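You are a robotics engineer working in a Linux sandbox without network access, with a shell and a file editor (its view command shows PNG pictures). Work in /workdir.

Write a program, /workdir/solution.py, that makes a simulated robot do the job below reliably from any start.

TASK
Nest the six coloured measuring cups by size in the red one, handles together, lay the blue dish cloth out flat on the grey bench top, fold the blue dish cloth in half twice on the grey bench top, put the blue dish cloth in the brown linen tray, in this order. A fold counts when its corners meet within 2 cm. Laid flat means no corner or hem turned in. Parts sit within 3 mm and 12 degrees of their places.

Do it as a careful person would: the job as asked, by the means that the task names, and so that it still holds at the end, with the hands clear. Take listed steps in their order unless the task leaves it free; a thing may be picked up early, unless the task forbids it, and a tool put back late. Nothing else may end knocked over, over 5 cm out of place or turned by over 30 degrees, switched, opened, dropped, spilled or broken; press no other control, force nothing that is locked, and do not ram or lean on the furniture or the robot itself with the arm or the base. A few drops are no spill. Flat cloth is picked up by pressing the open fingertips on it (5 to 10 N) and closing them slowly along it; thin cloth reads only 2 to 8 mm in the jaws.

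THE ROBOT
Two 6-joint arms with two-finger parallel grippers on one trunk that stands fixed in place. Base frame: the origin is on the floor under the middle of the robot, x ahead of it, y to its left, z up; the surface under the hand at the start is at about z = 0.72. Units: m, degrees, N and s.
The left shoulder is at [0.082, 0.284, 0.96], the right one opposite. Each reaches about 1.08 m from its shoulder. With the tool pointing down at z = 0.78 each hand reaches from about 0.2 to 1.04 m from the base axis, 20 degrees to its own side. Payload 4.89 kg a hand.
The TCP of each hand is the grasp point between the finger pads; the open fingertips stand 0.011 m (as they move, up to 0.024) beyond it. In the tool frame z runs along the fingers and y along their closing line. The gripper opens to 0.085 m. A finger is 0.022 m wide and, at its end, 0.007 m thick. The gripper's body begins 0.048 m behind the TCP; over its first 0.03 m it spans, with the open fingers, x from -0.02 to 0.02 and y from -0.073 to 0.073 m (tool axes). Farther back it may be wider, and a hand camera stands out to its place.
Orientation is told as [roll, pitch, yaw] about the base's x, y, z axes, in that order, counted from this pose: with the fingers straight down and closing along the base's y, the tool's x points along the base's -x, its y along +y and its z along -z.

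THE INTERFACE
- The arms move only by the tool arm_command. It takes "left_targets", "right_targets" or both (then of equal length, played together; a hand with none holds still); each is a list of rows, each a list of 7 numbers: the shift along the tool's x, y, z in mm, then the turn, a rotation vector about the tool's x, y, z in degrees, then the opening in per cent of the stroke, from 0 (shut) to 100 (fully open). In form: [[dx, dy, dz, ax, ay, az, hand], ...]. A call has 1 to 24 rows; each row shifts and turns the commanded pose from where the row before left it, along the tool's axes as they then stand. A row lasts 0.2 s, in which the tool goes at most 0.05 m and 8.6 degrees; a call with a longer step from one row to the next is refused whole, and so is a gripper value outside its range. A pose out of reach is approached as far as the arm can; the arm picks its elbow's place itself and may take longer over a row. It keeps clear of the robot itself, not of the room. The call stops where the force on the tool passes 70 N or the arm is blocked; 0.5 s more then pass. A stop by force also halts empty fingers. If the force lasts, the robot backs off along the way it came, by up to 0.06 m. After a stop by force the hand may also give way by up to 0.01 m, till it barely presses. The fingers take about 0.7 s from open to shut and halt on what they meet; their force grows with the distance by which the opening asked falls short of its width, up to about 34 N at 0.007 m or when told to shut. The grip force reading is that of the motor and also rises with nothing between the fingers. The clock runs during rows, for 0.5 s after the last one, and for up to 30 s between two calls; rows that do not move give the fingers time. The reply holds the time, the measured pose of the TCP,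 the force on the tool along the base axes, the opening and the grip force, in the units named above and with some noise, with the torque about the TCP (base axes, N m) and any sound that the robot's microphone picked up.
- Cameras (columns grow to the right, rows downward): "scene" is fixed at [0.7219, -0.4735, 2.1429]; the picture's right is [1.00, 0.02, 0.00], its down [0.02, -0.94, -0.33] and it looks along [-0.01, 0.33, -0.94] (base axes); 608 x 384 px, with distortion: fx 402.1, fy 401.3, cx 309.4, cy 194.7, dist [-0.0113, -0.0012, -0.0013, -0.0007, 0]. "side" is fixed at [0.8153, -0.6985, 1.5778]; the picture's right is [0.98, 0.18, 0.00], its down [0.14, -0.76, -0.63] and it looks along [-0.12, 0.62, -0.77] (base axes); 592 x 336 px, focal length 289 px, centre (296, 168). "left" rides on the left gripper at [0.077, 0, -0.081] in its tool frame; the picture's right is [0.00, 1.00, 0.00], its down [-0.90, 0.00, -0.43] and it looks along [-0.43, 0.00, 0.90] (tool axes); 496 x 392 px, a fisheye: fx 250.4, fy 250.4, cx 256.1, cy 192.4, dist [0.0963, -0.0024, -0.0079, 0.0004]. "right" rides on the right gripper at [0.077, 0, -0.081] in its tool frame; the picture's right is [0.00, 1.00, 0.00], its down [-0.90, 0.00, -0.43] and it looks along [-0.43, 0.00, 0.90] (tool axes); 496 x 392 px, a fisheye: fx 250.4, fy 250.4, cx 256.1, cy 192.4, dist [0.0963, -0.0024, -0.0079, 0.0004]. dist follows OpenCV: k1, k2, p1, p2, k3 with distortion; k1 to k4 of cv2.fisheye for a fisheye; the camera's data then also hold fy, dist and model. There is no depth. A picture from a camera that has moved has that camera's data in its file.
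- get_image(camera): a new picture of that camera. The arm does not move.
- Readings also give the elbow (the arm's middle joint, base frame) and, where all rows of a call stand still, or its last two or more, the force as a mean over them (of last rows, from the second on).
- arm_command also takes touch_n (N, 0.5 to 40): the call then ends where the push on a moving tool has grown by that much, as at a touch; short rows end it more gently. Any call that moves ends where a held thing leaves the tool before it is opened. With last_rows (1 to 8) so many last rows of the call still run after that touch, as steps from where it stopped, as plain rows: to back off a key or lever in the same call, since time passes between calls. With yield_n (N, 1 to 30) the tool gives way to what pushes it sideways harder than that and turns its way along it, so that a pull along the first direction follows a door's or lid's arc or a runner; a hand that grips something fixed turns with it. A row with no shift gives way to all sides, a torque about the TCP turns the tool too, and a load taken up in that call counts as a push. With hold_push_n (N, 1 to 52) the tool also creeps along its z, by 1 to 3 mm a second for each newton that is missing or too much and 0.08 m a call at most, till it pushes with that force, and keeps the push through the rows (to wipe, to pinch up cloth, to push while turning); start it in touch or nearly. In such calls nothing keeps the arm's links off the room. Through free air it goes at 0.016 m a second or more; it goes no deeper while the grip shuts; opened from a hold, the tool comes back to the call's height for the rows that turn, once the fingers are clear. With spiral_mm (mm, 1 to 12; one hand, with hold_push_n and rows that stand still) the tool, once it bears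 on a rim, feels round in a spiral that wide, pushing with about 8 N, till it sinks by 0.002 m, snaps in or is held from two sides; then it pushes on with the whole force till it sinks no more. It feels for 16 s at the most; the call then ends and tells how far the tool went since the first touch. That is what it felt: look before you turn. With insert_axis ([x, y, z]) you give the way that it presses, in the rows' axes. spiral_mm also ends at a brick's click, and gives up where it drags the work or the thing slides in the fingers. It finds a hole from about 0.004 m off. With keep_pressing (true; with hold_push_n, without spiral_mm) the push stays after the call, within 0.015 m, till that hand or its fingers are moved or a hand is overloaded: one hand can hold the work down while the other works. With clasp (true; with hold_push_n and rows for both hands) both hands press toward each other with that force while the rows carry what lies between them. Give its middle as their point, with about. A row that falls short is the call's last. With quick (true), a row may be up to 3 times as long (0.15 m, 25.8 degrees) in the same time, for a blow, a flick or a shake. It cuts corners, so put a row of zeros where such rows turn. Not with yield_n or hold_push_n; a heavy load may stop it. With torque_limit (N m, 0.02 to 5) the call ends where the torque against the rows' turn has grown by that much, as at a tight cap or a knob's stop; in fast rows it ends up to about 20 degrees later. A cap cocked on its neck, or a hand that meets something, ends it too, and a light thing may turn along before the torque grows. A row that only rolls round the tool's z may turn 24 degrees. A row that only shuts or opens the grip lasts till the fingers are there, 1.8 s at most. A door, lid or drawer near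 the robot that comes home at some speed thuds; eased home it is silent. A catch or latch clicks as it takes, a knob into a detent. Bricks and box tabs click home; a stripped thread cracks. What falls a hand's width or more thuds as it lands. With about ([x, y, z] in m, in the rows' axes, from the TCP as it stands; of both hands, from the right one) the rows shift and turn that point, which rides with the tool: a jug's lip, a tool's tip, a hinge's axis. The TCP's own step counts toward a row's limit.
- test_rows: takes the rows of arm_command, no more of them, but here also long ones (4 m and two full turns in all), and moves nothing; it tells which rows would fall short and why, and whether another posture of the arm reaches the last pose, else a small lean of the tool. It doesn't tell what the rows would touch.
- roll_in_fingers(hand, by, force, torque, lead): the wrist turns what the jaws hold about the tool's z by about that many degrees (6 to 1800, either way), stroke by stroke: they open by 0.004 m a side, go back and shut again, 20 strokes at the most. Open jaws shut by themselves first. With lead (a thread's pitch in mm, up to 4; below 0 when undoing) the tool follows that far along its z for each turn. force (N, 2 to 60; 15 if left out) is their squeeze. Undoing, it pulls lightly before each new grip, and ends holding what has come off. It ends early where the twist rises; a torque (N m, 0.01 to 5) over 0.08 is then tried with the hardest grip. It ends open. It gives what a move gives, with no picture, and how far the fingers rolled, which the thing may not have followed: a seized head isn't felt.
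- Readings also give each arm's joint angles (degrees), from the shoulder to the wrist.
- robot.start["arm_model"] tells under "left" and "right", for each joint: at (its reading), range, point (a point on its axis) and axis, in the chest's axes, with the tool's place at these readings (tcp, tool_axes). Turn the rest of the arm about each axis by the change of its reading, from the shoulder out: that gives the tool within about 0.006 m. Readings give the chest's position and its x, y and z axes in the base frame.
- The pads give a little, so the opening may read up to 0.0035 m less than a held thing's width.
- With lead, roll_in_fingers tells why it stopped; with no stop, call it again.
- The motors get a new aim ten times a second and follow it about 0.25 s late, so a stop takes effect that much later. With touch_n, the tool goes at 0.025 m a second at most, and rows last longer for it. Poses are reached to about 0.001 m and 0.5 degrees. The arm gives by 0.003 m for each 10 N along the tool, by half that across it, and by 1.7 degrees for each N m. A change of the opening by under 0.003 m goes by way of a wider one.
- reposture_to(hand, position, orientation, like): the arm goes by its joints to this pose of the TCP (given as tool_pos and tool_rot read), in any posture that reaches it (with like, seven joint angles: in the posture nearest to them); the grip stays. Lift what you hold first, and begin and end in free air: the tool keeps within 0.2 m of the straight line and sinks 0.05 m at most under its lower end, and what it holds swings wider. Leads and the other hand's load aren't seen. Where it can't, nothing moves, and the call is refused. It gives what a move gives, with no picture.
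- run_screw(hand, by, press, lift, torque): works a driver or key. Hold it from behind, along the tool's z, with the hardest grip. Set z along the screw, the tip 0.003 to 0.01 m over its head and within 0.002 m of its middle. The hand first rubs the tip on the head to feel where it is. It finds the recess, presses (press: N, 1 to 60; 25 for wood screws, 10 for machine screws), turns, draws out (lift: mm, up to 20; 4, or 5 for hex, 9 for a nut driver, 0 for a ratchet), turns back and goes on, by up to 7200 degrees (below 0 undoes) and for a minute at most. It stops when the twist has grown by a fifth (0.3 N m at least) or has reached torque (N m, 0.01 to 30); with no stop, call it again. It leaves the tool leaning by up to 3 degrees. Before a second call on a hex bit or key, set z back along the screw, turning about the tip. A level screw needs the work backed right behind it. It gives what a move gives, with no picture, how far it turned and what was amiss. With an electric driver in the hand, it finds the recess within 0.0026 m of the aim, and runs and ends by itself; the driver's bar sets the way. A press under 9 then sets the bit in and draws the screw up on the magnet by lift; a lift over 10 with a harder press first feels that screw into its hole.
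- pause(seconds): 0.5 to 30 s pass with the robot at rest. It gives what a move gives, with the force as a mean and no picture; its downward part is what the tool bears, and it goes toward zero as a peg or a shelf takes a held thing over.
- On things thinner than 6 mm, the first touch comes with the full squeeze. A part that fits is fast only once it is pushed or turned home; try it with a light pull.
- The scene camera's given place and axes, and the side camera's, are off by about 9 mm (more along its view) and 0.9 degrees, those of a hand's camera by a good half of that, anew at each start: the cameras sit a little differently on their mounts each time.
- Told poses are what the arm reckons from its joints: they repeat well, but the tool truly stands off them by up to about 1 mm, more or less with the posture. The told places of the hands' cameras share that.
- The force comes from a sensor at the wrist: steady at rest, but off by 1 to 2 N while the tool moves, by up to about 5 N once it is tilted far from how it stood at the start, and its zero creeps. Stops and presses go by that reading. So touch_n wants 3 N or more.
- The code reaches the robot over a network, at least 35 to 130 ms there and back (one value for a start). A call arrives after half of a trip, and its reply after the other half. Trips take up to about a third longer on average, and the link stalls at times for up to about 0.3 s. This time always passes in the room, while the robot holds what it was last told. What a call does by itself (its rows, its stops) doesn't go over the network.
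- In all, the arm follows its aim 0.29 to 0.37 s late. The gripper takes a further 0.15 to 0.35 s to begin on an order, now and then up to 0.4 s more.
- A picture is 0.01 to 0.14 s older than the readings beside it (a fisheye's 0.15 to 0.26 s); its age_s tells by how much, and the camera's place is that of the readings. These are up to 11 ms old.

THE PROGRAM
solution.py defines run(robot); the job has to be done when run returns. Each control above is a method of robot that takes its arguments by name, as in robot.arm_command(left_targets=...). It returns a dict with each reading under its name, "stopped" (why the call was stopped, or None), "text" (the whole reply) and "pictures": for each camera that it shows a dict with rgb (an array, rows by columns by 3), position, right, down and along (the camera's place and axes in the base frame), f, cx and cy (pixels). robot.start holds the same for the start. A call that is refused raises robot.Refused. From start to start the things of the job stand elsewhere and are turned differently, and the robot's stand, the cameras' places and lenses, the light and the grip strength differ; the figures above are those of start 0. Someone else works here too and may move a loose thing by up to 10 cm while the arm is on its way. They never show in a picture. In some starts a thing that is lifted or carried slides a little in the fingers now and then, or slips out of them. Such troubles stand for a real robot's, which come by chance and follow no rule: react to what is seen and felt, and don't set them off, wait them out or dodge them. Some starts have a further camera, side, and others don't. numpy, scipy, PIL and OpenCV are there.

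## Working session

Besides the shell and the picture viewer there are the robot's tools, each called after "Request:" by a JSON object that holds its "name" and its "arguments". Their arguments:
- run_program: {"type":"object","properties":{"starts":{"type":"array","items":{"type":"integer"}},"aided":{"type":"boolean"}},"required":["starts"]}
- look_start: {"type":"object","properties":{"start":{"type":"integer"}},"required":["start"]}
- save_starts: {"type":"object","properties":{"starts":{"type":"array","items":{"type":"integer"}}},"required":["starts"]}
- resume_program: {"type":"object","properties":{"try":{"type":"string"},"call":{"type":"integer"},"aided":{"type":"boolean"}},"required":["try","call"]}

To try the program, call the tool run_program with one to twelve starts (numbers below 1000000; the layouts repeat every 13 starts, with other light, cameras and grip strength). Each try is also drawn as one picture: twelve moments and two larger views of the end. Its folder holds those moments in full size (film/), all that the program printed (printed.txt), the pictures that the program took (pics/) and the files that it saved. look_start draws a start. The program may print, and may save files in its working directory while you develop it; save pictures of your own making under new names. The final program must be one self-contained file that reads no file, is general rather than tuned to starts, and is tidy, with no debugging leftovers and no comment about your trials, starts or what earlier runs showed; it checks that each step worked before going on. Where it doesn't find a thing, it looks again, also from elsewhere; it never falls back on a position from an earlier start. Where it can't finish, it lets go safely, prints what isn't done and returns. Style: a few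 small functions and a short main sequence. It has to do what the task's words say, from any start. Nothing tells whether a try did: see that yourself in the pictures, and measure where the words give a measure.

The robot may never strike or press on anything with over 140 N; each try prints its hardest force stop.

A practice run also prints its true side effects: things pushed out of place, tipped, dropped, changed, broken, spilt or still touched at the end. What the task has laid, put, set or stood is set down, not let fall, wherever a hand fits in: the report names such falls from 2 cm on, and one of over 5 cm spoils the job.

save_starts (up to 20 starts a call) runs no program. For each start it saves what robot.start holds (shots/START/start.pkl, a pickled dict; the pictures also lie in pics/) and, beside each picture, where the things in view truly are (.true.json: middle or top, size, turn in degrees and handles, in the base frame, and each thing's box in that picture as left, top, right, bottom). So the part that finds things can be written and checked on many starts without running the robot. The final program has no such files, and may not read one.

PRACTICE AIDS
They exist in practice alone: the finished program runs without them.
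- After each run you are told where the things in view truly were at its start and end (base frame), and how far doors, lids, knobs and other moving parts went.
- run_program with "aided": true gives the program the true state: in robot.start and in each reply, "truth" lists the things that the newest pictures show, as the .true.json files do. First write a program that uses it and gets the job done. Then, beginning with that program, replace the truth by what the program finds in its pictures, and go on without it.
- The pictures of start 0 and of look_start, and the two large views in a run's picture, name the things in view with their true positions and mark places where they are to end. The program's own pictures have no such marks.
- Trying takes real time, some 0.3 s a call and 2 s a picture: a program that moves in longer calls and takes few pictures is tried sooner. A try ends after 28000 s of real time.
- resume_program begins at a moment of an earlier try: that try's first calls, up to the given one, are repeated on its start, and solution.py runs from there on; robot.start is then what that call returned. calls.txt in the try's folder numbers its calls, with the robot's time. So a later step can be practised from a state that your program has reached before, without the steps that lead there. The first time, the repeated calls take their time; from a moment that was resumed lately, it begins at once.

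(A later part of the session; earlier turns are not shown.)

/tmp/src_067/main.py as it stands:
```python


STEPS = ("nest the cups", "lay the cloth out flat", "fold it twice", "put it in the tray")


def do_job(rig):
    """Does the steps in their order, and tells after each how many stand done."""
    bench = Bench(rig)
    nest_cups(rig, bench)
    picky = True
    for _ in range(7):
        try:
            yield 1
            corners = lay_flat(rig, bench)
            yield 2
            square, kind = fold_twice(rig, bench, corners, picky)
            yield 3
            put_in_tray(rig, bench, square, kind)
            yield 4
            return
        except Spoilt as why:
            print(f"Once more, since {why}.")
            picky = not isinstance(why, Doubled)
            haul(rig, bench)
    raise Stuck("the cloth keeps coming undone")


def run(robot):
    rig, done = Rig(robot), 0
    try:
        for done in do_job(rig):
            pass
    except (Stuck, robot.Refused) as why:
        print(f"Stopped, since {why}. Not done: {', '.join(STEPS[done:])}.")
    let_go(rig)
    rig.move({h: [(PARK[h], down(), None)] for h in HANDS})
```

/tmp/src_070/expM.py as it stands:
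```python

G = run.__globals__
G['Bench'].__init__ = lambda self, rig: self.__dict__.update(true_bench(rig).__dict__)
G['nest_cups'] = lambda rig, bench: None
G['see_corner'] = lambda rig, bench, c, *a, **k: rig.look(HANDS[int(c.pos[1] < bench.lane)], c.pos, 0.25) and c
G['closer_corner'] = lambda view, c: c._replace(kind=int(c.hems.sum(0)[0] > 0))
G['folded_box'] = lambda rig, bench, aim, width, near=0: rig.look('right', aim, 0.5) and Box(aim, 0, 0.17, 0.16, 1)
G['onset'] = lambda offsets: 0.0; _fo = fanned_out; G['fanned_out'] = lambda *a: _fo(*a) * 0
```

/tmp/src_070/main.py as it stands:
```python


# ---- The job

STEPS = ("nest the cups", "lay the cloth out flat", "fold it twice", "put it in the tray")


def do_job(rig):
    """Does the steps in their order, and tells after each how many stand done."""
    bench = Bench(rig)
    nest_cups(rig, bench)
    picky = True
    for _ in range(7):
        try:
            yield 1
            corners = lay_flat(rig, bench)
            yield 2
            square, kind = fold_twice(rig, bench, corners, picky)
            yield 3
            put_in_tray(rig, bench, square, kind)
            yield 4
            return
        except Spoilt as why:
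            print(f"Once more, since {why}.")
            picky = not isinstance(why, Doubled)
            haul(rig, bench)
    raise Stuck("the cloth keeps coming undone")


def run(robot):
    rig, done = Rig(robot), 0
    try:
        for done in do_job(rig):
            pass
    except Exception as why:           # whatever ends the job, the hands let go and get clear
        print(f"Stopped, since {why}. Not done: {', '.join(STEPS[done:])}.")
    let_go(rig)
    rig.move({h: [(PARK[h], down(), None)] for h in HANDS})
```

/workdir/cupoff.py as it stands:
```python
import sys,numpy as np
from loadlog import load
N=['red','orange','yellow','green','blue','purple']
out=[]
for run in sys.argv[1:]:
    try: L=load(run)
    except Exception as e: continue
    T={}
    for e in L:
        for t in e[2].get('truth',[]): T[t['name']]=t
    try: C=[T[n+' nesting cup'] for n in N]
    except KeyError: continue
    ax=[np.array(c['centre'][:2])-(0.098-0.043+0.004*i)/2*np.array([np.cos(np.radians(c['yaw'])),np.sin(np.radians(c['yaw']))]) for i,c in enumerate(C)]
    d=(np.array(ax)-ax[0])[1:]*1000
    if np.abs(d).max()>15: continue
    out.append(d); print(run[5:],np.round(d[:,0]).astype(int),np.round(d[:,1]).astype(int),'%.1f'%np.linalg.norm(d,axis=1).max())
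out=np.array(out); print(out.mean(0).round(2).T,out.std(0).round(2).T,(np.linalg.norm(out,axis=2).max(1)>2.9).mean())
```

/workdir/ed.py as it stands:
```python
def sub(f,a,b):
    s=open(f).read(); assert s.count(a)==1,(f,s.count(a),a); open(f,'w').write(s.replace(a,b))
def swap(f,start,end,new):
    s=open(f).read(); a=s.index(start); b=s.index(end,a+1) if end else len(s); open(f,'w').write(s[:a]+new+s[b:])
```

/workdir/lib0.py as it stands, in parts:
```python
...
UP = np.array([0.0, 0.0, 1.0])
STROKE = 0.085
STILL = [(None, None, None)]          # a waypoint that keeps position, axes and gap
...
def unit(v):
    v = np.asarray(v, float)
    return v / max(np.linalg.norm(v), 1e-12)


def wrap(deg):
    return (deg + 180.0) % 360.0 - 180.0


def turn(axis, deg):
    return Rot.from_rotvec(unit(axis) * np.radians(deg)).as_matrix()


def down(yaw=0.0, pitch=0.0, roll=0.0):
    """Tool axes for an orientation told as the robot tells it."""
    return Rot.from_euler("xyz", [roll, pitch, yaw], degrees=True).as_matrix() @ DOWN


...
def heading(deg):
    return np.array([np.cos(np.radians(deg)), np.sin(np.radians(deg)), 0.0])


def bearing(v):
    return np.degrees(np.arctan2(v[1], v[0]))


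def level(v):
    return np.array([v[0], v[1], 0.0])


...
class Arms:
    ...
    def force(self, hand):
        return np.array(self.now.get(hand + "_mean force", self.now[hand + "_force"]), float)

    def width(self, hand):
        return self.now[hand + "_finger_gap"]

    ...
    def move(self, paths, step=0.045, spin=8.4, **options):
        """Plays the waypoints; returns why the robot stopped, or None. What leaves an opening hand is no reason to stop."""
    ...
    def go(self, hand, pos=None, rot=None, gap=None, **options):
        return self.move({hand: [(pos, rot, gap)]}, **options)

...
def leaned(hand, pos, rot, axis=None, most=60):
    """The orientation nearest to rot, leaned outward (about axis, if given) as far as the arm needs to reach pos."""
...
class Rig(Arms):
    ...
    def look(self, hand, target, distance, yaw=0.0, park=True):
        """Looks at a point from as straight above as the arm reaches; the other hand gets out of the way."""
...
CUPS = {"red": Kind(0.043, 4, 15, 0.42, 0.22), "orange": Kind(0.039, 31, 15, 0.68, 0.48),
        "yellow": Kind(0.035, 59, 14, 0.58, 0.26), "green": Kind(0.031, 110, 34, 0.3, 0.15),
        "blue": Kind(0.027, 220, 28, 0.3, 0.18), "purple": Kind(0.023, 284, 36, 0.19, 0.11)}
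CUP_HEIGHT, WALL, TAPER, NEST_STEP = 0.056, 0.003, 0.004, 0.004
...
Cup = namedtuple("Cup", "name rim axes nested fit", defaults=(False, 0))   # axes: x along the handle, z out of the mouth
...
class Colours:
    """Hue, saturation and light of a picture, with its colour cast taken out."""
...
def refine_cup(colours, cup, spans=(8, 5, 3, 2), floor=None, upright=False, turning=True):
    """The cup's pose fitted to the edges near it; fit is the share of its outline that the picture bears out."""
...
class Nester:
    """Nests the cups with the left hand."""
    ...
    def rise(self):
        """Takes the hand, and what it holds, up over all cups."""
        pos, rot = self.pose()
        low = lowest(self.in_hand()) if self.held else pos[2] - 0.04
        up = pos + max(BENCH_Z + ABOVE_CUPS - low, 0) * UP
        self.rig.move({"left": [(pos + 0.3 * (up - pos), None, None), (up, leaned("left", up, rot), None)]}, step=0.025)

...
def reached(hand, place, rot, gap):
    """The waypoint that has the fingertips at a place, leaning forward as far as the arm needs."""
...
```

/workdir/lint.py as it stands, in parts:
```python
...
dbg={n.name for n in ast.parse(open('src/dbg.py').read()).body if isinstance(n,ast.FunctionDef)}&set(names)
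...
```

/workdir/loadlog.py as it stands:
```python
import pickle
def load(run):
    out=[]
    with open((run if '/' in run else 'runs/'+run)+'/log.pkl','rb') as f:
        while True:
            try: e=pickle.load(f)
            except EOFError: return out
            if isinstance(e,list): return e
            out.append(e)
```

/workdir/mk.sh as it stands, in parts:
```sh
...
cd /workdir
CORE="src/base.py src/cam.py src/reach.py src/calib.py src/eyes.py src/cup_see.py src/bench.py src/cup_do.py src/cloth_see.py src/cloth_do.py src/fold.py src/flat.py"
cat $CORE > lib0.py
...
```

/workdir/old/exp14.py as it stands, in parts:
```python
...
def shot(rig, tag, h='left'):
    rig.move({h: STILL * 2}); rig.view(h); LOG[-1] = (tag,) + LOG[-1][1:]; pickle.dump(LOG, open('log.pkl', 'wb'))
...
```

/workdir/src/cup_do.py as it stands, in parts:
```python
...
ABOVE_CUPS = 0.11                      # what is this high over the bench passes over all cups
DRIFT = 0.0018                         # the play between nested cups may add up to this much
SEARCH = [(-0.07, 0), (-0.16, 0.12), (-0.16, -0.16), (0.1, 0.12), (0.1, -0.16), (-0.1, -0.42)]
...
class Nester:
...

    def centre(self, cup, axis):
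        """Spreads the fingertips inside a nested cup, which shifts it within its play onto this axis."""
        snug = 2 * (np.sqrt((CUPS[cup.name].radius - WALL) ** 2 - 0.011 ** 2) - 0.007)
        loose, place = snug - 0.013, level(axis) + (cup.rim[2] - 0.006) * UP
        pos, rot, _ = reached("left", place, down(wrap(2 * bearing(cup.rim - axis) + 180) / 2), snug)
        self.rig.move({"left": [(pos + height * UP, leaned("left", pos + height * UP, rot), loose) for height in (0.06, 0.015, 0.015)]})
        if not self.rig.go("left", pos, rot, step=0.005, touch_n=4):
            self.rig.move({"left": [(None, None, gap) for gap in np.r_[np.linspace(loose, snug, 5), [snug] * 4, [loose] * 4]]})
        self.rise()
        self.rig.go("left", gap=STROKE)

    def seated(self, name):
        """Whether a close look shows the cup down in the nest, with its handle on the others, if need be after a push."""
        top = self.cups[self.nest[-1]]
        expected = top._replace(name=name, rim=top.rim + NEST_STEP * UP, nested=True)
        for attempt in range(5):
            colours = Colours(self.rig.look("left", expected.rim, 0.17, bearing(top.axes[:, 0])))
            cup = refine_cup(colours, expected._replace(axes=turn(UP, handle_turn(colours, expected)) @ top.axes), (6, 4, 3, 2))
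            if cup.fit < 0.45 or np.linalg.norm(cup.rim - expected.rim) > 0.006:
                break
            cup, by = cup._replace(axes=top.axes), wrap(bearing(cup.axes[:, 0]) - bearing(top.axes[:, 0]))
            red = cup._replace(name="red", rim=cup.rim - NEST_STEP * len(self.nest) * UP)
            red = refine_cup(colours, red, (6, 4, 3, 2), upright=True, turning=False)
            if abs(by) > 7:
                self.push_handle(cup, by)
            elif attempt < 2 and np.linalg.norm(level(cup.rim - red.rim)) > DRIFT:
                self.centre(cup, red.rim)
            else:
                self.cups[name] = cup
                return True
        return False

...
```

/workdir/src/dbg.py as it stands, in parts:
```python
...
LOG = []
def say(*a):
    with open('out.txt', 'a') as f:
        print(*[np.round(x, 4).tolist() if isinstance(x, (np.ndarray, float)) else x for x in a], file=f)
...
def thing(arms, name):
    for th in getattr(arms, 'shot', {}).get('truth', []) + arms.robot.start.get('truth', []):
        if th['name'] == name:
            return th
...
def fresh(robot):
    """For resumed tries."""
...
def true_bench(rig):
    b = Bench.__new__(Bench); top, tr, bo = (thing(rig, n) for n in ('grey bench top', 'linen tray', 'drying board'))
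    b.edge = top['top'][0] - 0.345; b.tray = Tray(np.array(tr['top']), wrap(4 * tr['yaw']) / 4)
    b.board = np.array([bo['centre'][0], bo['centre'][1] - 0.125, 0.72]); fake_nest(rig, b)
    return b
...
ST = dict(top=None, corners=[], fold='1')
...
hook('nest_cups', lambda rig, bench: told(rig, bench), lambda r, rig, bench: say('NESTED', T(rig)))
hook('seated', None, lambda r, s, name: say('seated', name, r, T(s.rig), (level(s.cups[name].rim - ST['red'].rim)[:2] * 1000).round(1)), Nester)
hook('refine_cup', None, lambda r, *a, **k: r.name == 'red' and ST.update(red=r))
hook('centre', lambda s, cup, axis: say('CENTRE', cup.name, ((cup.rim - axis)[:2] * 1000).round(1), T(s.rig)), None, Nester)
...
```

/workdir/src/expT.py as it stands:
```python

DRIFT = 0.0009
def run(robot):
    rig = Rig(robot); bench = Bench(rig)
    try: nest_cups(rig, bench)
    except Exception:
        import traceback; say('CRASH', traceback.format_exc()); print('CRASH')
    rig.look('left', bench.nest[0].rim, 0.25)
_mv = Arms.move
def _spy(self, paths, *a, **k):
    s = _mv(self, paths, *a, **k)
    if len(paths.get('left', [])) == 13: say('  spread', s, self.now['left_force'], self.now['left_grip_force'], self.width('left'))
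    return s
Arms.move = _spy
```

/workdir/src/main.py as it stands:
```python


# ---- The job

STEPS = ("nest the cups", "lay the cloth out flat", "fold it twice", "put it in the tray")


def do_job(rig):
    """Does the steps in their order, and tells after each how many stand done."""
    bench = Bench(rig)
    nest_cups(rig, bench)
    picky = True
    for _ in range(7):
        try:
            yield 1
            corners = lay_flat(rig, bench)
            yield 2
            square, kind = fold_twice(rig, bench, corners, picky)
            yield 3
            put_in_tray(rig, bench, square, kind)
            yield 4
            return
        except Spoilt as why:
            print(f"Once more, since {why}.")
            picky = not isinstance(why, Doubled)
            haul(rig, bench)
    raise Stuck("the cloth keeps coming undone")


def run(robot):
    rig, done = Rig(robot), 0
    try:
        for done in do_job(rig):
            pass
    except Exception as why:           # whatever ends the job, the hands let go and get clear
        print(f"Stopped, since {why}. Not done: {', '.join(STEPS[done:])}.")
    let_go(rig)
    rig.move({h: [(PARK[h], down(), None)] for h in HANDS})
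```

```bash
cd /workdir; for r in runs/071_*; do echo $r; grep -h "seated\|CENTRE\|spread\|SHORT\|CRASH\|PUSH" $r/out.txt | cut -c1-160; done
```

```text
runs/071_start312
seated orange True 45.3 [-0.5, 0.3]
seated yellow True 73.6 [-0.3, 0.7]
seated green True 99.1 [0.4, 0.7]
seated blue True 130.2 [0.1, 0.8]
seated purple True 153.7 [0.2, 0.1]
runs/071_start316
seated orange True 44.3 [-0.6, -0.6]
CENTRE yellow [-0.6, 0.7] 70.5
  spread None [0.0, 0.2, 0.3] 0.1 0.0333
seated yellow True 84.3 [-0.1, 0.3]
CENTRE green [-0.7, 0.8] 117.4
  spread None [0.0, -0.1, 0.3] 0.0 0.0244
seated green True 131.1 [-0.2, -0.7]
seated blue True 157.8 [-0.3, -0.1]
seated purple True 181.8 [-0.3, -0.6]
runs/071_start320
seated orange True 51.4 [-0.2, -0.7]
seated yellow True 86.3 [-0.1, -0.3]
seated green True 116.1 [-0.1, -0.3]
seated blue True 150.4 [-0.1, 0.4]
seated purple True 177.0 [0.2, 0.3]
runs/071_start323
CENTRE orange [-0.0, -1.4] 45.9
  spread None [1.0, -0.1, -0.2] 0.0 0.0422
CENTRE orange [-0.3, -1.3] 60.9
  spread None [0.3, 1.0, 0.1] 0.1 0.0414
seated orange True 77.7 [0.1, -1.0]
CENTRE yellow [0.6, -1.7] 102.7
  spread None [0.5, 0.6, 0.0] 0.1 0.0327
CENTRE yellow [0.2, -1.8] 117.2
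  spread None [-0.3, 0.1, -0.3] 0.2 0.0331
seated yellow True 132.5 [0.3, -1.7]
CENTRE green [0.5, -1.0] 166.2
  spread None [-0.1, 0.3, -0.5] 0.0 0.0247
CENTRE green [1.0, -1.8] 180.3
  spread None [0.1, 0.2, 0.3] 0.1 0.0247
seated green True 194.5 [0.4, -0.7]
seated blue True 220.0 [0.1, -0.8]
seated purple True 258.4 [0.4, -0.2]
```

```bash
cd /workdir && cat > src/expU.py <<'EOF'

def run(robot):
    rig = fresh(robot); bench = true_bench(rig); n = Nester(rig, bench)
    t = thing(rig, 'purple nesting cup') or [t for t in LOG[-2][2]['truth'] if t['name'].startswith('purple')][0]
    cup = Cup('purple', np.array(t['centre']) - 0.075 / 2 * heading(t['yaw']) + 0.028 * UP, turn(UP, t['yaw']), True)
    def measure(cup):
        colours = Colours(rig.look('left', cup.rim, 0.17, 90))
        cup = refine_cup(colours, cup, (6, 4, 3, 2))
        red = refine_cup(colours, cup._replace(name='red', rim=cup.rim - 0.02 * UP), (6, 4, 3, 2), upright=True, turning=False)
        say('DRIFT', (cup.rim - red.rim) * 1000, red.rim, [(t['name'][:3], t['centre']) for t in rig.shot['truth'] if 'cup' in t['name']])
        return cup, red.rim
    cup, axis = measure(cup)
    snug = 2 * (np.sqrt((CUPS[cup.name].radius - WALL) ** 2 - 0.011 ** 2) - 0.007)
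    loose, place = snug - 0.013, level(axis) + (cup.rim[2] - 0.006) * UP
    pos, rot, _ = reached("left", place, down(wrap(2 * bearing(cup.rim - axis) + 180) / 2), snug)
    rig.move({"left": [(pos + height * UP, leaned("left", pos + height * UP, rot), loose) for height in (0.06, 0.015, 0.015)]})
    say('down', rig.go("left", pos, rot, step=0.005, touch_n=4), snug)
    for gap in snug + np.array([-0.004, 0, 0.0035, 0.007, 0.0105]):
        s = rig.move({'left': [(None, None, gap)] + STILL * 4})
        say(gap, s, rig.width('left'), rig.now['left_grip_force'], rig.force('left'))
    rig.move({'left': [(None, None, loose)] + STILL * 4}); n.rise(); rig.go('left', gap=STROKE)
    measure(cup)
EOF
./mk.sh src/main.py src/dbg.py src/expU.py
```

```text
CLASH with dbg {'folded_box'}
```

Request:
{"name": "resume_program", "arguments": {"try": "070_start316", "call": 101, "aided": true}}

```text
start 316: the program ran to its end; ended at 187 s after 18 calls; force stops 0; side effects: none; picture: runs/072_start316/film.png
truly, at the start (base frame, m): orange nesting cup middle [0.889, 0.425, 0.76], turned 139.0 degrees; yellow nesting cup middle [0.608, 0.478, 0.747], turned 95.0 degrees; green nesting cup middle [0.946, 0.225, 0.748], turned -94.0 degrees; blue nesting cup middle [0.722, 0.42, 0.76], turned 100.0 degrees; purple nesting cup middle [0.671, 0.255, 0.76], turned 90.0 degrees; blue dish cloth middle [0.816, -0.108, 0.741], its own corners [[0.771, -0.133, 0.721], [0.848, -0.199, 0.721], [0.855, -0.168, 0.724], [0.787, 0.044, 0.721]], 23% lying open; grey bench top top [0.889, -0.04, 0.72], turned -90.0 degrees; linen tray top [0.884, -0.346, 0.725], turned -101.0 degrees; drying board middle [0.744, 0.295, 0.726], turned -90.0 degrees; red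 nesting cup middle [0.775, 0.245, 0.76], turned 90.0 degrees
truly, at the end (base frame, m): orange nesting cup middle [0.775, 0.248, 0.764], turned 90.0 degrees; yellow nesting cup middle [0.775, 0.251, 0.768], turned 90.0 degrees; green nesting cup middle [0.775, 0.253, 0.772], turned 90.0 degrees; blue nesting cup middle [0.775, 0.256, 0.776], turned 90.0 degrees; purple nesting cup middle [0.775, 0.26, 0.78], turned 90.0 degrees; blue dish cloth middle [0.816, -0.108, 0.741], its own corners [[0.771, -0.133, 0.721], [0.848, -0.199, 0.721], [0.855, -0.168, 0.724], [0.787, 0.044, 0.721]], 23% lying open; grey bench top top [0.889, -0.04, 0.72], turned -90.0 degrees; linen tray top [0.884, -0.346, 0.725], turned -101.0 degrees; red nesting cup middle [0.775, 0.245, 0.76], turned 90.0 degrees; drying board middle [0.744, 0.295, 0.726], turned -90.0 degrees
```

```bash
cd /workdir; cat runs/072_*/out.txt
```

```text
DRIFT [-0.0562, 3.9629, 15.333] [0.7745, 0.2175, 0.792] [('ora', [0.775, 0.248, 0.764]), ('yel', [0.775, 0.251, 0.768]), ('gre', [0.775, 0.253, 0.772]), ('blu', [0.775, 0.257, 0.776]), ('pur', [0.775, 0.26, 0.78]), ('red', [0.775, 0.245, 0.76])]
down None 0.0194
0.0154 None 0.0157 0.1 [-0.08, 0.27, 0.79]
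0.0194 None 0.0193 0.1 [-0.03, 0.27, 0.67]
0.0229 None 0.0227 0.1 [-0.06, 0.06, 1.87]
0.0264 None 0.0277 0.1 [-0.07, -0.05, 0.36]
0.0299 None 0.0311 0.1 [-0.05, -0.13, -0.44]
DRIFT [-0.2666, 4.1018, 15.6266] [0.7744, 0.217, 0.792] [('ora', [0.775, 0.248, 0.764]), ('yel', [0.775, 0.251, 0.768]), ('gre', [0.775, 0.253, 0.772]), ('blu', [0.775, 0.256, 0.776]), ('pur', [0.775, 0.26, 0.78]), ('red', [0.775, 0.245, 0.76])]
```

```bash
cd /workdir && cat > /tmp/e.py <<'EOF'
from ed import *
f='src/cup_do.py'
swap(f,'    def centre(self, cup, axis):','    def seated(self, name):','''    def centre(self, cup, axis):
        """Pushes a nested cup, within its play, onto this axis: from inside, with the narrow side of the shut fingertips."""
        way, room = unit(level(axis - cup.rim)), np.sqrt((CUPS[cup.name].radius - WALL) ** 2 - 0.007 ** 2) - 0.011
        place = level(axis) + (cup.rim[2] - 0.008) * UP + room * way
        pos, rot, _ = reached("left", place, down(wrap(2 * bearing(way)) / 2), 0.0)
        clear = pos - 0.009 * way
        self.rig.move({"left": [(clear + z * UP, leaned("left", clear + z * UP, rot), 0.0) for z in (0.06, 0.02, 0.02, 0.02)]})
        self.rig.move({"left": [(p, rot, None) for p in (clear, clear, pos, pos, pos, clear)]}, step=0.005, touch_n=4)
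        self.rise()
        self.rig.go("left", gap=STROKE)

''')
swap('src/expU.py','    cup, axis = measure(cup)',None,'''    cup, axis = measure(cup)
    for _ in range(3):
        n.centre(cup, axis); say(rig.now['stopped'])
        cup, axis = measure(cup)
''')
EOF
PYTHONPATH=. python /tmp/e.py; ./mk.sh src/main.py src/dbg.py src/expU.py
```

```text
CLASH with dbg {'folded_box'}
```

Request:
{"name": "resume_program", "arguments": {"try": "070_start316", "call": 101, "aided": true}}

```text
start 316: the program ran to its end; ended at 212 s after 25 calls; force stops 0; side effects: none; picture: runs/073_start316/film.png
truly, at the start (base frame, m): orange nesting cup middle [0.889, 0.425, 0.76], turned 139.0 degrees; yellow nesting cup middle [0.608, 0.478, 0.747], turned 95.0 degrees; green nesting cup middle [0.946, 0.225, 0.748], turned -94.0 degrees; blue nesting cup middle [0.722, 0.42, 0.76], turned 100.0 degrees; purple nesting cup middle [0.671, 0.255, 0.76], turned 90.0 degrees; blue dish cloth middle [0.816, -0.108, 0.741], its own corners [[0.771, -0.133, 0.721], [0.848, -0.199, 0.721], [0.855, -0.168, 0.724], [0.787, 0.044, 0.721]], 23% lying open; grey bench top top [0.889, -0.04, 0.72], turned -90.0 degrees; linen tray top [0.884, -0.346, 0.725], turned -101.0 degrees; drying board middle [0.744, 0.295, 0.726], turned -90.0 degrees; red nesting cup middle [0.775, 0.245, 0.76], turned 90.0 degrees
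truly, at the end (base frame, m): orange nesting cup middle [0.775, 0.248, 0.764], turned 90.0 degrees; yellow nesting cup middle [0.775, 0.251, 0.768], turned 90.0 degrees; green nesting cup middle [0.775, 0.253, 0.772], turned 90.0 degrees; blue nesting cup middle [0.775, 0.255, 0.776], turned 90.0 degrees; purple nesting cup middle [0.776, 0.255, 0.78], turned 89.0 degrees; blue dish cloth middle [0.816, -0.108, 0.741], its own corners [[0.771, -0.133, 0.721], [0.848, -0.199, 0.721], [0.855, -0.168, 0.724], [0.787, 0.044, 0.721]], 23% lying open; grey bench top top [0.889, -0.04, 0.72], turned -90.0 degrees; linen tray top [0.884, -0.346, 0.725], turned -101.0 degrees; red nesting cup middle [0.775, 0.245, 0.76], turned 90.0 degrees; drying board middle [0.744, 0.295, 0.726], turned -90.0 degrees
truly, parts that move: door lever turns from 0 (shut) to 40 (open) degrees: -0 at the start, -0 to -0 on the way, -0 at the end
```

```bash
cd /workdir; cat runs/073_*/out.txt
```

```text
DRIFT [-0.0924, 4.1507, 15.3938] [0.7748, 0.2172, 0.792] [('ora', [0.775, 0.248, 0.764]), ('yel', [0.775, 0.251, 0.768]), ('gre', [0.775, 0.253, 0.772]), ('blu', [0.775, 0.257, 0.776]), ('pur', [0.775, 0.26, 0.78]), ('red', [0.775, 0.245, 0.76])]
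CENTRE purple [-0.1, 4.2] 162.7
None
DRIFT [1.051, -0.2047, 15.0796] [0.7746, 0.2168, 0.7928] [('ora', [0.775, 0.248, 0.764]), ('yel', [0.775, 0.251, 0.768]), ('gre', [0.775, 0.253, 0.772]), ('blu', [0.775, 0.255, 0.776]), ('pur', [0.776, 0.255, 0.78]), ('red', [0.775, 0.245, 0.76])]
CENTRE purple [1.1, -0.2] 181.6
None
DRIFT [0.2276, -0.4608, 15.522] [0.7746, 0.2171, 0.7921] [('ora', [0.775, 0.248, 0.764]), ('yel', [0.775, 0.251, 0.768]), ('gre', [0.775, 0.253, 0.772]), ('blu', [0.775, 0.255, 0.776]), ('pur', [0.776, 0.255, 0.78]), ('red', [0.775, 0.245, 0.76])]
CENTRE purple [0.2, -0.5] 195.6
None
DRIFT [0.3919, -0.6171, 15.5965] [0.7743, 0.2173, 0.7924] [('ora', [0.775, 0.248, 0.764]), ('yel', [0.775, 0.251, 0.768]), ('gre', [0.775, 0.253, 0.772]), ('blu', [0.775, 0.255, 0.776]), ('pur', [0.776, 0.255, 0.78]), ('red', [0.775, 0.245, 0.76])]
```

```bash
cd /workdir && cat > /tmp/e.py <<'EOF'
from ed import *
f='src/cup_do.py'
sub(f,'DRIFT = 0.0018                         # the play between nested cups may add up to this much','DRIFT = 0.002                          # the play between nested cups may add up to this much')
sub(f,'elif attempt < 2 and np.linalg.norm(level(cup.rim - red.rim)) > DRIFT:','elif attempt < 2 and red.fit > 0.45 and np.linalg.norm(level(cup.rim - red.rim)) > DRIFT:')
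sub('src/dbg.py',"[:2] * 1000).round(1)), Nester)\nhook('refine_cup'","[:2] * 1000).round(1), ST['red'].fit), Nester)\nhook('refine_cup'")
sub('src/expT.py','DRIFT = 0.0009','DRIFT = 0.0007')
EOF
PYTHONPATH=. python /tmp/e.py; ./mk.sh src/main.py src/dbg.py src/expM.py; timeout 500 python mock.py 4 flat 2>&1 | tail -8; ./mk.sh src/main.py src/dbg.py src/expT.py
```

```text
CLASH with dbg {'folded_box'}
calls 90 time 268
CLASH with dbg {'folded_box'}
```

Request:
{"name": "run_program", "arguments": {"starts": [323,316,317,314], "aided": true}}

```text
start 323: the program ran to its end; ended at 174 s after 105 calls; force stops 0; side effects: none; picture: runs/074_start323/film.png
truly, at the start (base frame, m): orange nesting cup middle [0.85, 0.443, 0.756], turned -9.0 degrees; yellow nesting cup middle [0.588, 0.375, 0.76], turned 86.0 degrees; green nesting cup middle [0.863, 0.166, 0.76], turned -91.0 degrees; blue nesting cup middle [0.716, 0.415, 0.76], turned 83.0 degrees; purple nesting cup middle [0.624, 0.184, 0.76], turned -179.0 degrees; blue dish cloth middle [0.716, -0.066, 0.742], its own corners [[0.662, -0.059, 0.721], [0.678, -0.152, 0.721], [0.703, -0.136, 0.722], [0.819, 0.02, 0.721]], 22% lying open; grey bench top top [0.889, -0.04, 0.72], turned -90.0 degrees; linen tray top [0.87, -0.423, 0.725], turned -121.0 degrees; red nesting cup middle [0.775, 0.245, 0.76], turned 90.0 degrees; drying board middle [0.744, 0.295, 0.726], turned -90.0 degrees; brown linen tray middle [0.87, -0.423, 0.735], turned -121.0 degrees
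truly, at the end (base frame, m): orange nesting cup middle [0.775, 0.247, 0.764], turned 90.0 degrees; yellow nesting cup middle [0.774, 0.248, 0.768], turned 90.0 degrees; green nesting cup middle [0.775, 0.249, 0.772], turned 89.0 degrees; blue nesting cup middle [0.775, 0.251, 0.776], turned 90.0 degrees; purple nesting cup middle [0.776, 0.254, 0.78], turned 89.0 degrees; blue dish cloth middle [0.716, -0.066, 0.742], its own corners [[0.662, -0.059, 0.721], [0.678, -0.152, 0.721], [0.703, -0.136, 0.722], [0.819, 0.02, 0.721]], 22% lying open; grey bench top top [0.889, -0.04, 0.72], turned -90.0 degrees; linen tray top [0.87, -0.423, 0.725], turned -121.0 degrees; red nesting cup middle [0.775, 0.245, 0.76], turned 90.0 degrees; drying board middle [0.744, 0.295, 0.726], turned -90.0 degrees; brown linen tray middle [0.87, -0.423, 0.735], turned -121.0 degrees
truly, parts that move: door lever turns from 0 (shut) to 40 (open) degrees: -0 at the start, -0 to -0 on the way, -0 at the end

start 316: the program ran to its end; ended at 189 s after 115 calls; force stops 0; side effects: none; picture: runs/074_start316/film.png
truly, at the start (base frame, m): orange nesting cup middle [0.889, 0.425, 0.76], turned 139.0 degrees; yellow nesting cup middle [0.608, 0.478, 0.747], turned 95.0 degrees; green nesting cup middle [0.946, 0.225, 0.748], turned -94.0 degrees; blue nesting cup middle [0.722, 0.42, 0.76], turned 100.0 degrees; purple nesting cup middle [0.671, 0.255, 0.76], turned 90.0 degrees; blue dish cloth middle [0.816, -0.108, 0.741], its own corners [[0.771, -0.133, 0.721], [0.848, -0.199, 0.721], [0.855, -0.168, 0.724], [0.787, 0.044, 0.721]], 23% lying open; grey bench top top [0.889, -0.04, 0.72], turned -90.0 degrees; linen tray top [0.884, -0.346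, 0.725], turned -101.0 degrees; drying board middle [0.744, 0.295, 0.726], turned -90.0 degrees; red nesting cup middle [0.775, 0.245, 0.76], turned 90.0 degrees
truly, at the end (base frame, m): orange nesting cup middle [0.775, 0.247, 0.764], turned 90.0 degrees; yellow nesting cup middle [0.775, 0.248, 0.768], turned 90.0 degrees; green nesting cup middle [0.775, 0.25, 0.772], turned 90.0 degrees; blue nesting cup middle [0.775, 0.252, 0.776], turned 91.0 degrees; purple nesting cup middle [0.775, 0.255, 0.78], turned 89.0 degrees; blue dish cloth middle [0.816, -0.108, 0.741], its own corners [[0.771, -0.133, 0.721], [0.848, -0.199, 0.721], [0.855, -0.168, 0.724], [0.787, 0.044, 0.721]], 23% lying open; grey bench top top [0.889, -0.04, 0.72], turned -90.0 degrees; linen tray top [0.884, -0.346, 0.725], turned -101.0 degrees; red nesting cup middle [0.775, 0.245, 0.76], turned 90.0 degrees; drying board middle [0.744, 0.295, 0.726], turned -90.0 degrees

start 317: the program ran to its end; ended at 198 s after 117 calls; force stops 0; side effects: none; picture: runs/074_start317/film.png
truly, at the start (base frame, m): orange nesting cup middle [0.862, 0.414, 0.76], turned 3.0 degrees; yellow nesting cup middle [0.605, 0.402, 0.76], turned -27.0 degrees; green nesting cup middle [0.915, 0.224, 0.76], turned -33.0 degrees; blue nesting cup middle [0.723, 0.336, 0.76], turned -90.0 degrees; purple nesting cup middle [0.615, 0.231, 0.76], turned 102.0 degrees; blue dish cloth middle [0.709, -0.074, 0.743], its own corners [[0.656, -0.065, 0.721], [0.662, -0.158, 0.721], [0.694, -0.155, 0.721], [0.805, 0.047, 0.721]], 23% lying open; grey bench top top [0.889, -0.04, 0.72], turned -90.0 degrees; linen tray top [0.832, -0.434, 0.725], turned -128.0 degrees; drying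 board middle [0.744, 0.295, 0.726], turned -90.0 degrees; red nesting cup middle [0.775, 0.245, 0.76], turned 90.0 degrees
truly, at the end (base frame, m): orange nesting cup middle [0.775, 0.247, 0.764], turned 91.0 degrees; yellow nesting cup middle [0.775, 0.248, 0.768], turned 90.0 degrees; green nesting cup middle [0.776, 0.251, 0.772], turned 90.0 degrees; blue nesting cup middle [0.775, 0.253, 0.776], turned 90.0 degrees; purple nesting cup middle [0.776, 0.256, 0.78], turned 90.0 degrees; blue dish cloth middle [0.709, -0.074, 0.743], its own corners [[0.656, -0.065, 0.721], [0.662, -0.158, 0.721], [0.694, -0.155, 0.721], [0.805, 0.047, 0.721]], 23% lying open; grey bench top top [0.889, -0.04, 0.72], turned -90.0 degrees; linen tray top [0.832, -0.434, 0.725], turned -128.0 degrees; red nesting cup middle [0.775, 0.246, 0.76], turned 90.0 degrees; drying board middle [0.744, 0.295, 0.726], turned -90.0 degrees; brown linen tray middle [0.832, -0.434, 0.735], turned -128.0 degrees
truly, parts that move: door lever turns from 0 (shut) to 40 (open) degrees: -0 at the start, -0 to -0 on the way, -0 at the end

start 314: the program ran to its end; ended at 204 s after 124 calls; force stops 0; side effects: none; picture: runs/074_start314/film.png
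truly, at the start (base frame, m): orange nesting cup middle [0.727, 0.442, 0.76], turned -90.0 degrees; yellow nesting cup middle [0.491, 0.374, 0.76], turned -71.0 degrees; green nesting cup middle [0.808, 0.251, 0.748], turned 16.0 degrees; blue nesting cup middle [0.623, 0.436, 0.76], turned -90.0 degrees; purple nesting cup middle [0.522, 0.221, 0.748], turned -130.0 degrees; blue dish cloth middle [0.646, -0.014, 0.74], its own corners [[0.592, -0.044, 0.721], [0.643, -0.118, 0.721], [0.68, -0.081, 0.721], [0.668, 0.14, 0.721]], 23% lying open; grey bench top top [0.789, 0.06, 0.72], turned -90.0 degrees; linen tray top [0.749, -0.273, 0.725], turned -67.0 degrees; red nesting cup middle [0.675, 0.345, 0.76], turned 90.0 degrees; drying board middle [0.644, 0.395, 0.726], turned -90.0 degrees; brown linen tray middle [0.749, -0.273, 0.735], turned -67.0 degrees
truly, at the end (base frame, m): orange nesting cup middle [0.675, 0.346, 0.764], turned 90.0 degrees; yellow nesting cup middle [0.675, 0.349, 0.768], turned 90.0 degrees; green nesting cup middle [0.676, 0.349, 0.772], turned 89.0 degrees; blue nesting cup middle [0.676, 0.35, 0.776], turned 89.0 degrees; purple nesting cup middle [0.676, 0.353, 0.78], turned 89.0 degrees; blue dish cloth middle [0.646, -0.014, 0.74], its own corners [[0.592, -0.044, 0.721], [0.643, -0.118, 0.721], [0.68, -0.081, 0.721], [0.668, 0.14, 0.721]], 23% lying open; grey bench top top [0.789, 0.06, 0.72], turned -90.0 degrees; linen tray top [0.749, -0.273, 0.725], turned -67.0 degrees; red nesting cup middle [0.675, 0.345, 0.76], turned 90.0 degrees; drying board middle [0.644, 0.395, 0.726], turned -90.0 degrees; brown linen tray middle [0.749, -0.273, 0.735], turned -67.0 degrees
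```

```bash
cd /workdir; for r in runs/074_*; do echo $r; grep -h "seated\|CENTRE\|SHORT\|CRASH\|PUSH" $r/out.txt | cut -c1-160; done; python cupoff.py runs/074_*
```

```text
runs/074_start314
CENTRE orange [-0.1, -0.9] 48.4
seated orange True 57.6 [-0.0, -0.3] 0.4064
seated yellow True 86.6 [0.2, 0.3] 0.4182
CENTRE green [0.6, 0.8] 112.4
CENTRE green [-0.5, -0.8] 123.2
seated green True 134.3 [0.4, -0.2] 0.4455
seated blue True 165.6 [0.1, -2.2] 0.4455
seated purple True 200.8 [0.5, -1.6] 0.4396
runs/074_start316
CENTRE orange [-0.2, 0.8] 43.1
CENTRE orange [0.4, -0.8] 59.9
seated orange True 76.3 [-0.1, -0.3] 0.4
seated yellow True 102.3 [0.2, -0.6] 0.4
seated green True 135.3 [0.2, -0.3] 0.4091
seated blue True 160.4 [0.0, -0.6] 0.419
seated purple True 185.0 [0.1, 0.3] 0.4
runs/074_start317
CENTRE orange [-0.1, 0.7] 46.0
CENTRE orange [-0.3, -1.3] 63.6
seated orange True 73.5 [0.1, -0.2] 0.4
seated yellow True 101.9 [0.4, -0.9] 0.4
seated green True 132.2 [1.0, -0.3] 0.4091
seated blue True 165.3 [0.5, -0.2] 0.4037
seated purple True 194.1 [0.6, 0.5] 0.4
runs/074_start323
seated orange True 49.0 [-0.2, 0.3] 0.4979
seated yellow True 73.8 [-0.3, -0.2] 0.4451
seated green True 107.3 [0.1, -0.1] 0.4091
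seated blue True 133.2 [-0.0, -0.8] 0.4128
seated purple True 170.8 [0.8, -1.6] 0.3545
074_start314 [0 0 0 0 0] [-1  0 -2 -3 -2] 3.0
074_start316 [ 0  0  0  1 -1] [ 0 -1 -1 -1  0] 1.2
074_start317 [1 0 1 0 1] [-1 -2 -1 -1  0] 2.0
074_start323 [ 0 -1 -1  0  0] [ 0 -1 -2 -2 -1] 2.1
[[ 0.13 -0.25  0.21  0.25  0.26]
 [-0.5  -1.   -1.5  -1.75 -0.75]] [[0.22 0.43 0.58 0.26 0.59]
 [0.5  0.71 0.5  0.83 0.83]] 0.25
```

```bash
cd /workdir && python drift.py | cut -c1-170 | tail -15; cat > /tmp/e.py <<'EOF'
from ed import *
f='src/cup_do.py'
sub(f,'red.fit > 0.45 and','red.fit > 0.25 and')
sub(f,"** 2 - 0.007 ** 2) - 0.011\n","** 2 - 0.007 ** 2) - 0.0116\n")
EOF
PYTHONPATH=. python /tmp/e.py; ./mk.sh src/main.py; wc solution.py; awk 'length>135' solution.py | wc -l; grep -n "print(" solution.py
```

```text
1 36 mean [-0.18 -0.03 -0.19 -0.04  0.47  2.81 -0.18 -0.03 -0.19 -0.04  0.47  2.81] 
     std  [0.4  0.3  0.42 0.31 0.07 1.17 0.4  0.3  0.42 0.31 0.07 1.17] 
     max  [0.99 0.67 1.   0.69 0.66 4.75 0.99 0.67 1.   0.69 0.66 4.75] [0.4 0.4]
2 36 mean [-0.2   0.08 -0.21  0.07  0.46  3.11 -0.2   0.08 -0.21  0.07  0.46  3.11] 
     std  [0.4  0.42 0.4  0.39 0.07 1.25 0.4  0.42 0.4  0.39 0.07 1.25] 
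     max  [1.31 0.98 1.34 0.98 0.6  5.27 1.31 0.98 1.34 0.98 0.6  5.27] [0.27 0.27]
3 36 mean [-0.17 -0.   -0.17 -0.02  0.46  2.71 -0.17 -0.   -0.17 -0.02  0.46  2.71] 
     std  [0.46 0.46 0.46 0.45 0.06 1.46 0.46 0.46 0.46 0.45 0.06 1.46] 
     max  [1.13 1.09 1.04 1.01 0.57 5.39 1.13 1.09 1.04 1.01 0.57 5.39] [0.33 0.33]
4 36 mean [-0.14  0.08 -0.14  0.07  0.47  3.67 -0.14  0.08 -0.14  0.07  0.47  3.67] 
     std  [0.32 0.44 0.33 0.43 0.06 1.34 0.32 0.44 0.33 0.43 0.06 1.34] 
     max  [0.72 1.15 0.76 1.08 0.6  5.83 0.72 1.15 0.76 1.08 0.6  5.83] [0.39 0.39]
5 36 mean [-0.06  0.2  -0.06  0.19  0.46  4.52 -0.06  0.2  -0.06  0.19  0.46  4.52] 
     std  [0.48 0.36 0.48 0.33 0.06 1.41 0.48 0.36 0.48 0.33 0.06 1.41] 
     max  [1.61 0.9  1.56 0.89 0.61 6.84 1.61 0.9  1.56 0.89 0.61 6.84] [0.23 0.23]
CLASH with dbg {'folded_box'}
 1908 13070 98413 solution.py
0
1894:            print(f"Once more, since {why}.")
1906:        print(f"Stopped, since {why}. Not done: {', '.join(STEPS[done:])}.")
```

```bash
cd /workdir && sed -i 's/red.fit > 0.25 and/red.fit > 0.2 and/' src/cup_do.py && ./mk.sh src/main.py && cp solution.py old/final_075.py && grep -c "truth\|pickle\|open(" solution.py; grep -n "truth\|pickle\| open(" solution.py
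```

```text
CLASH with dbg {'folded_box'}
6
```

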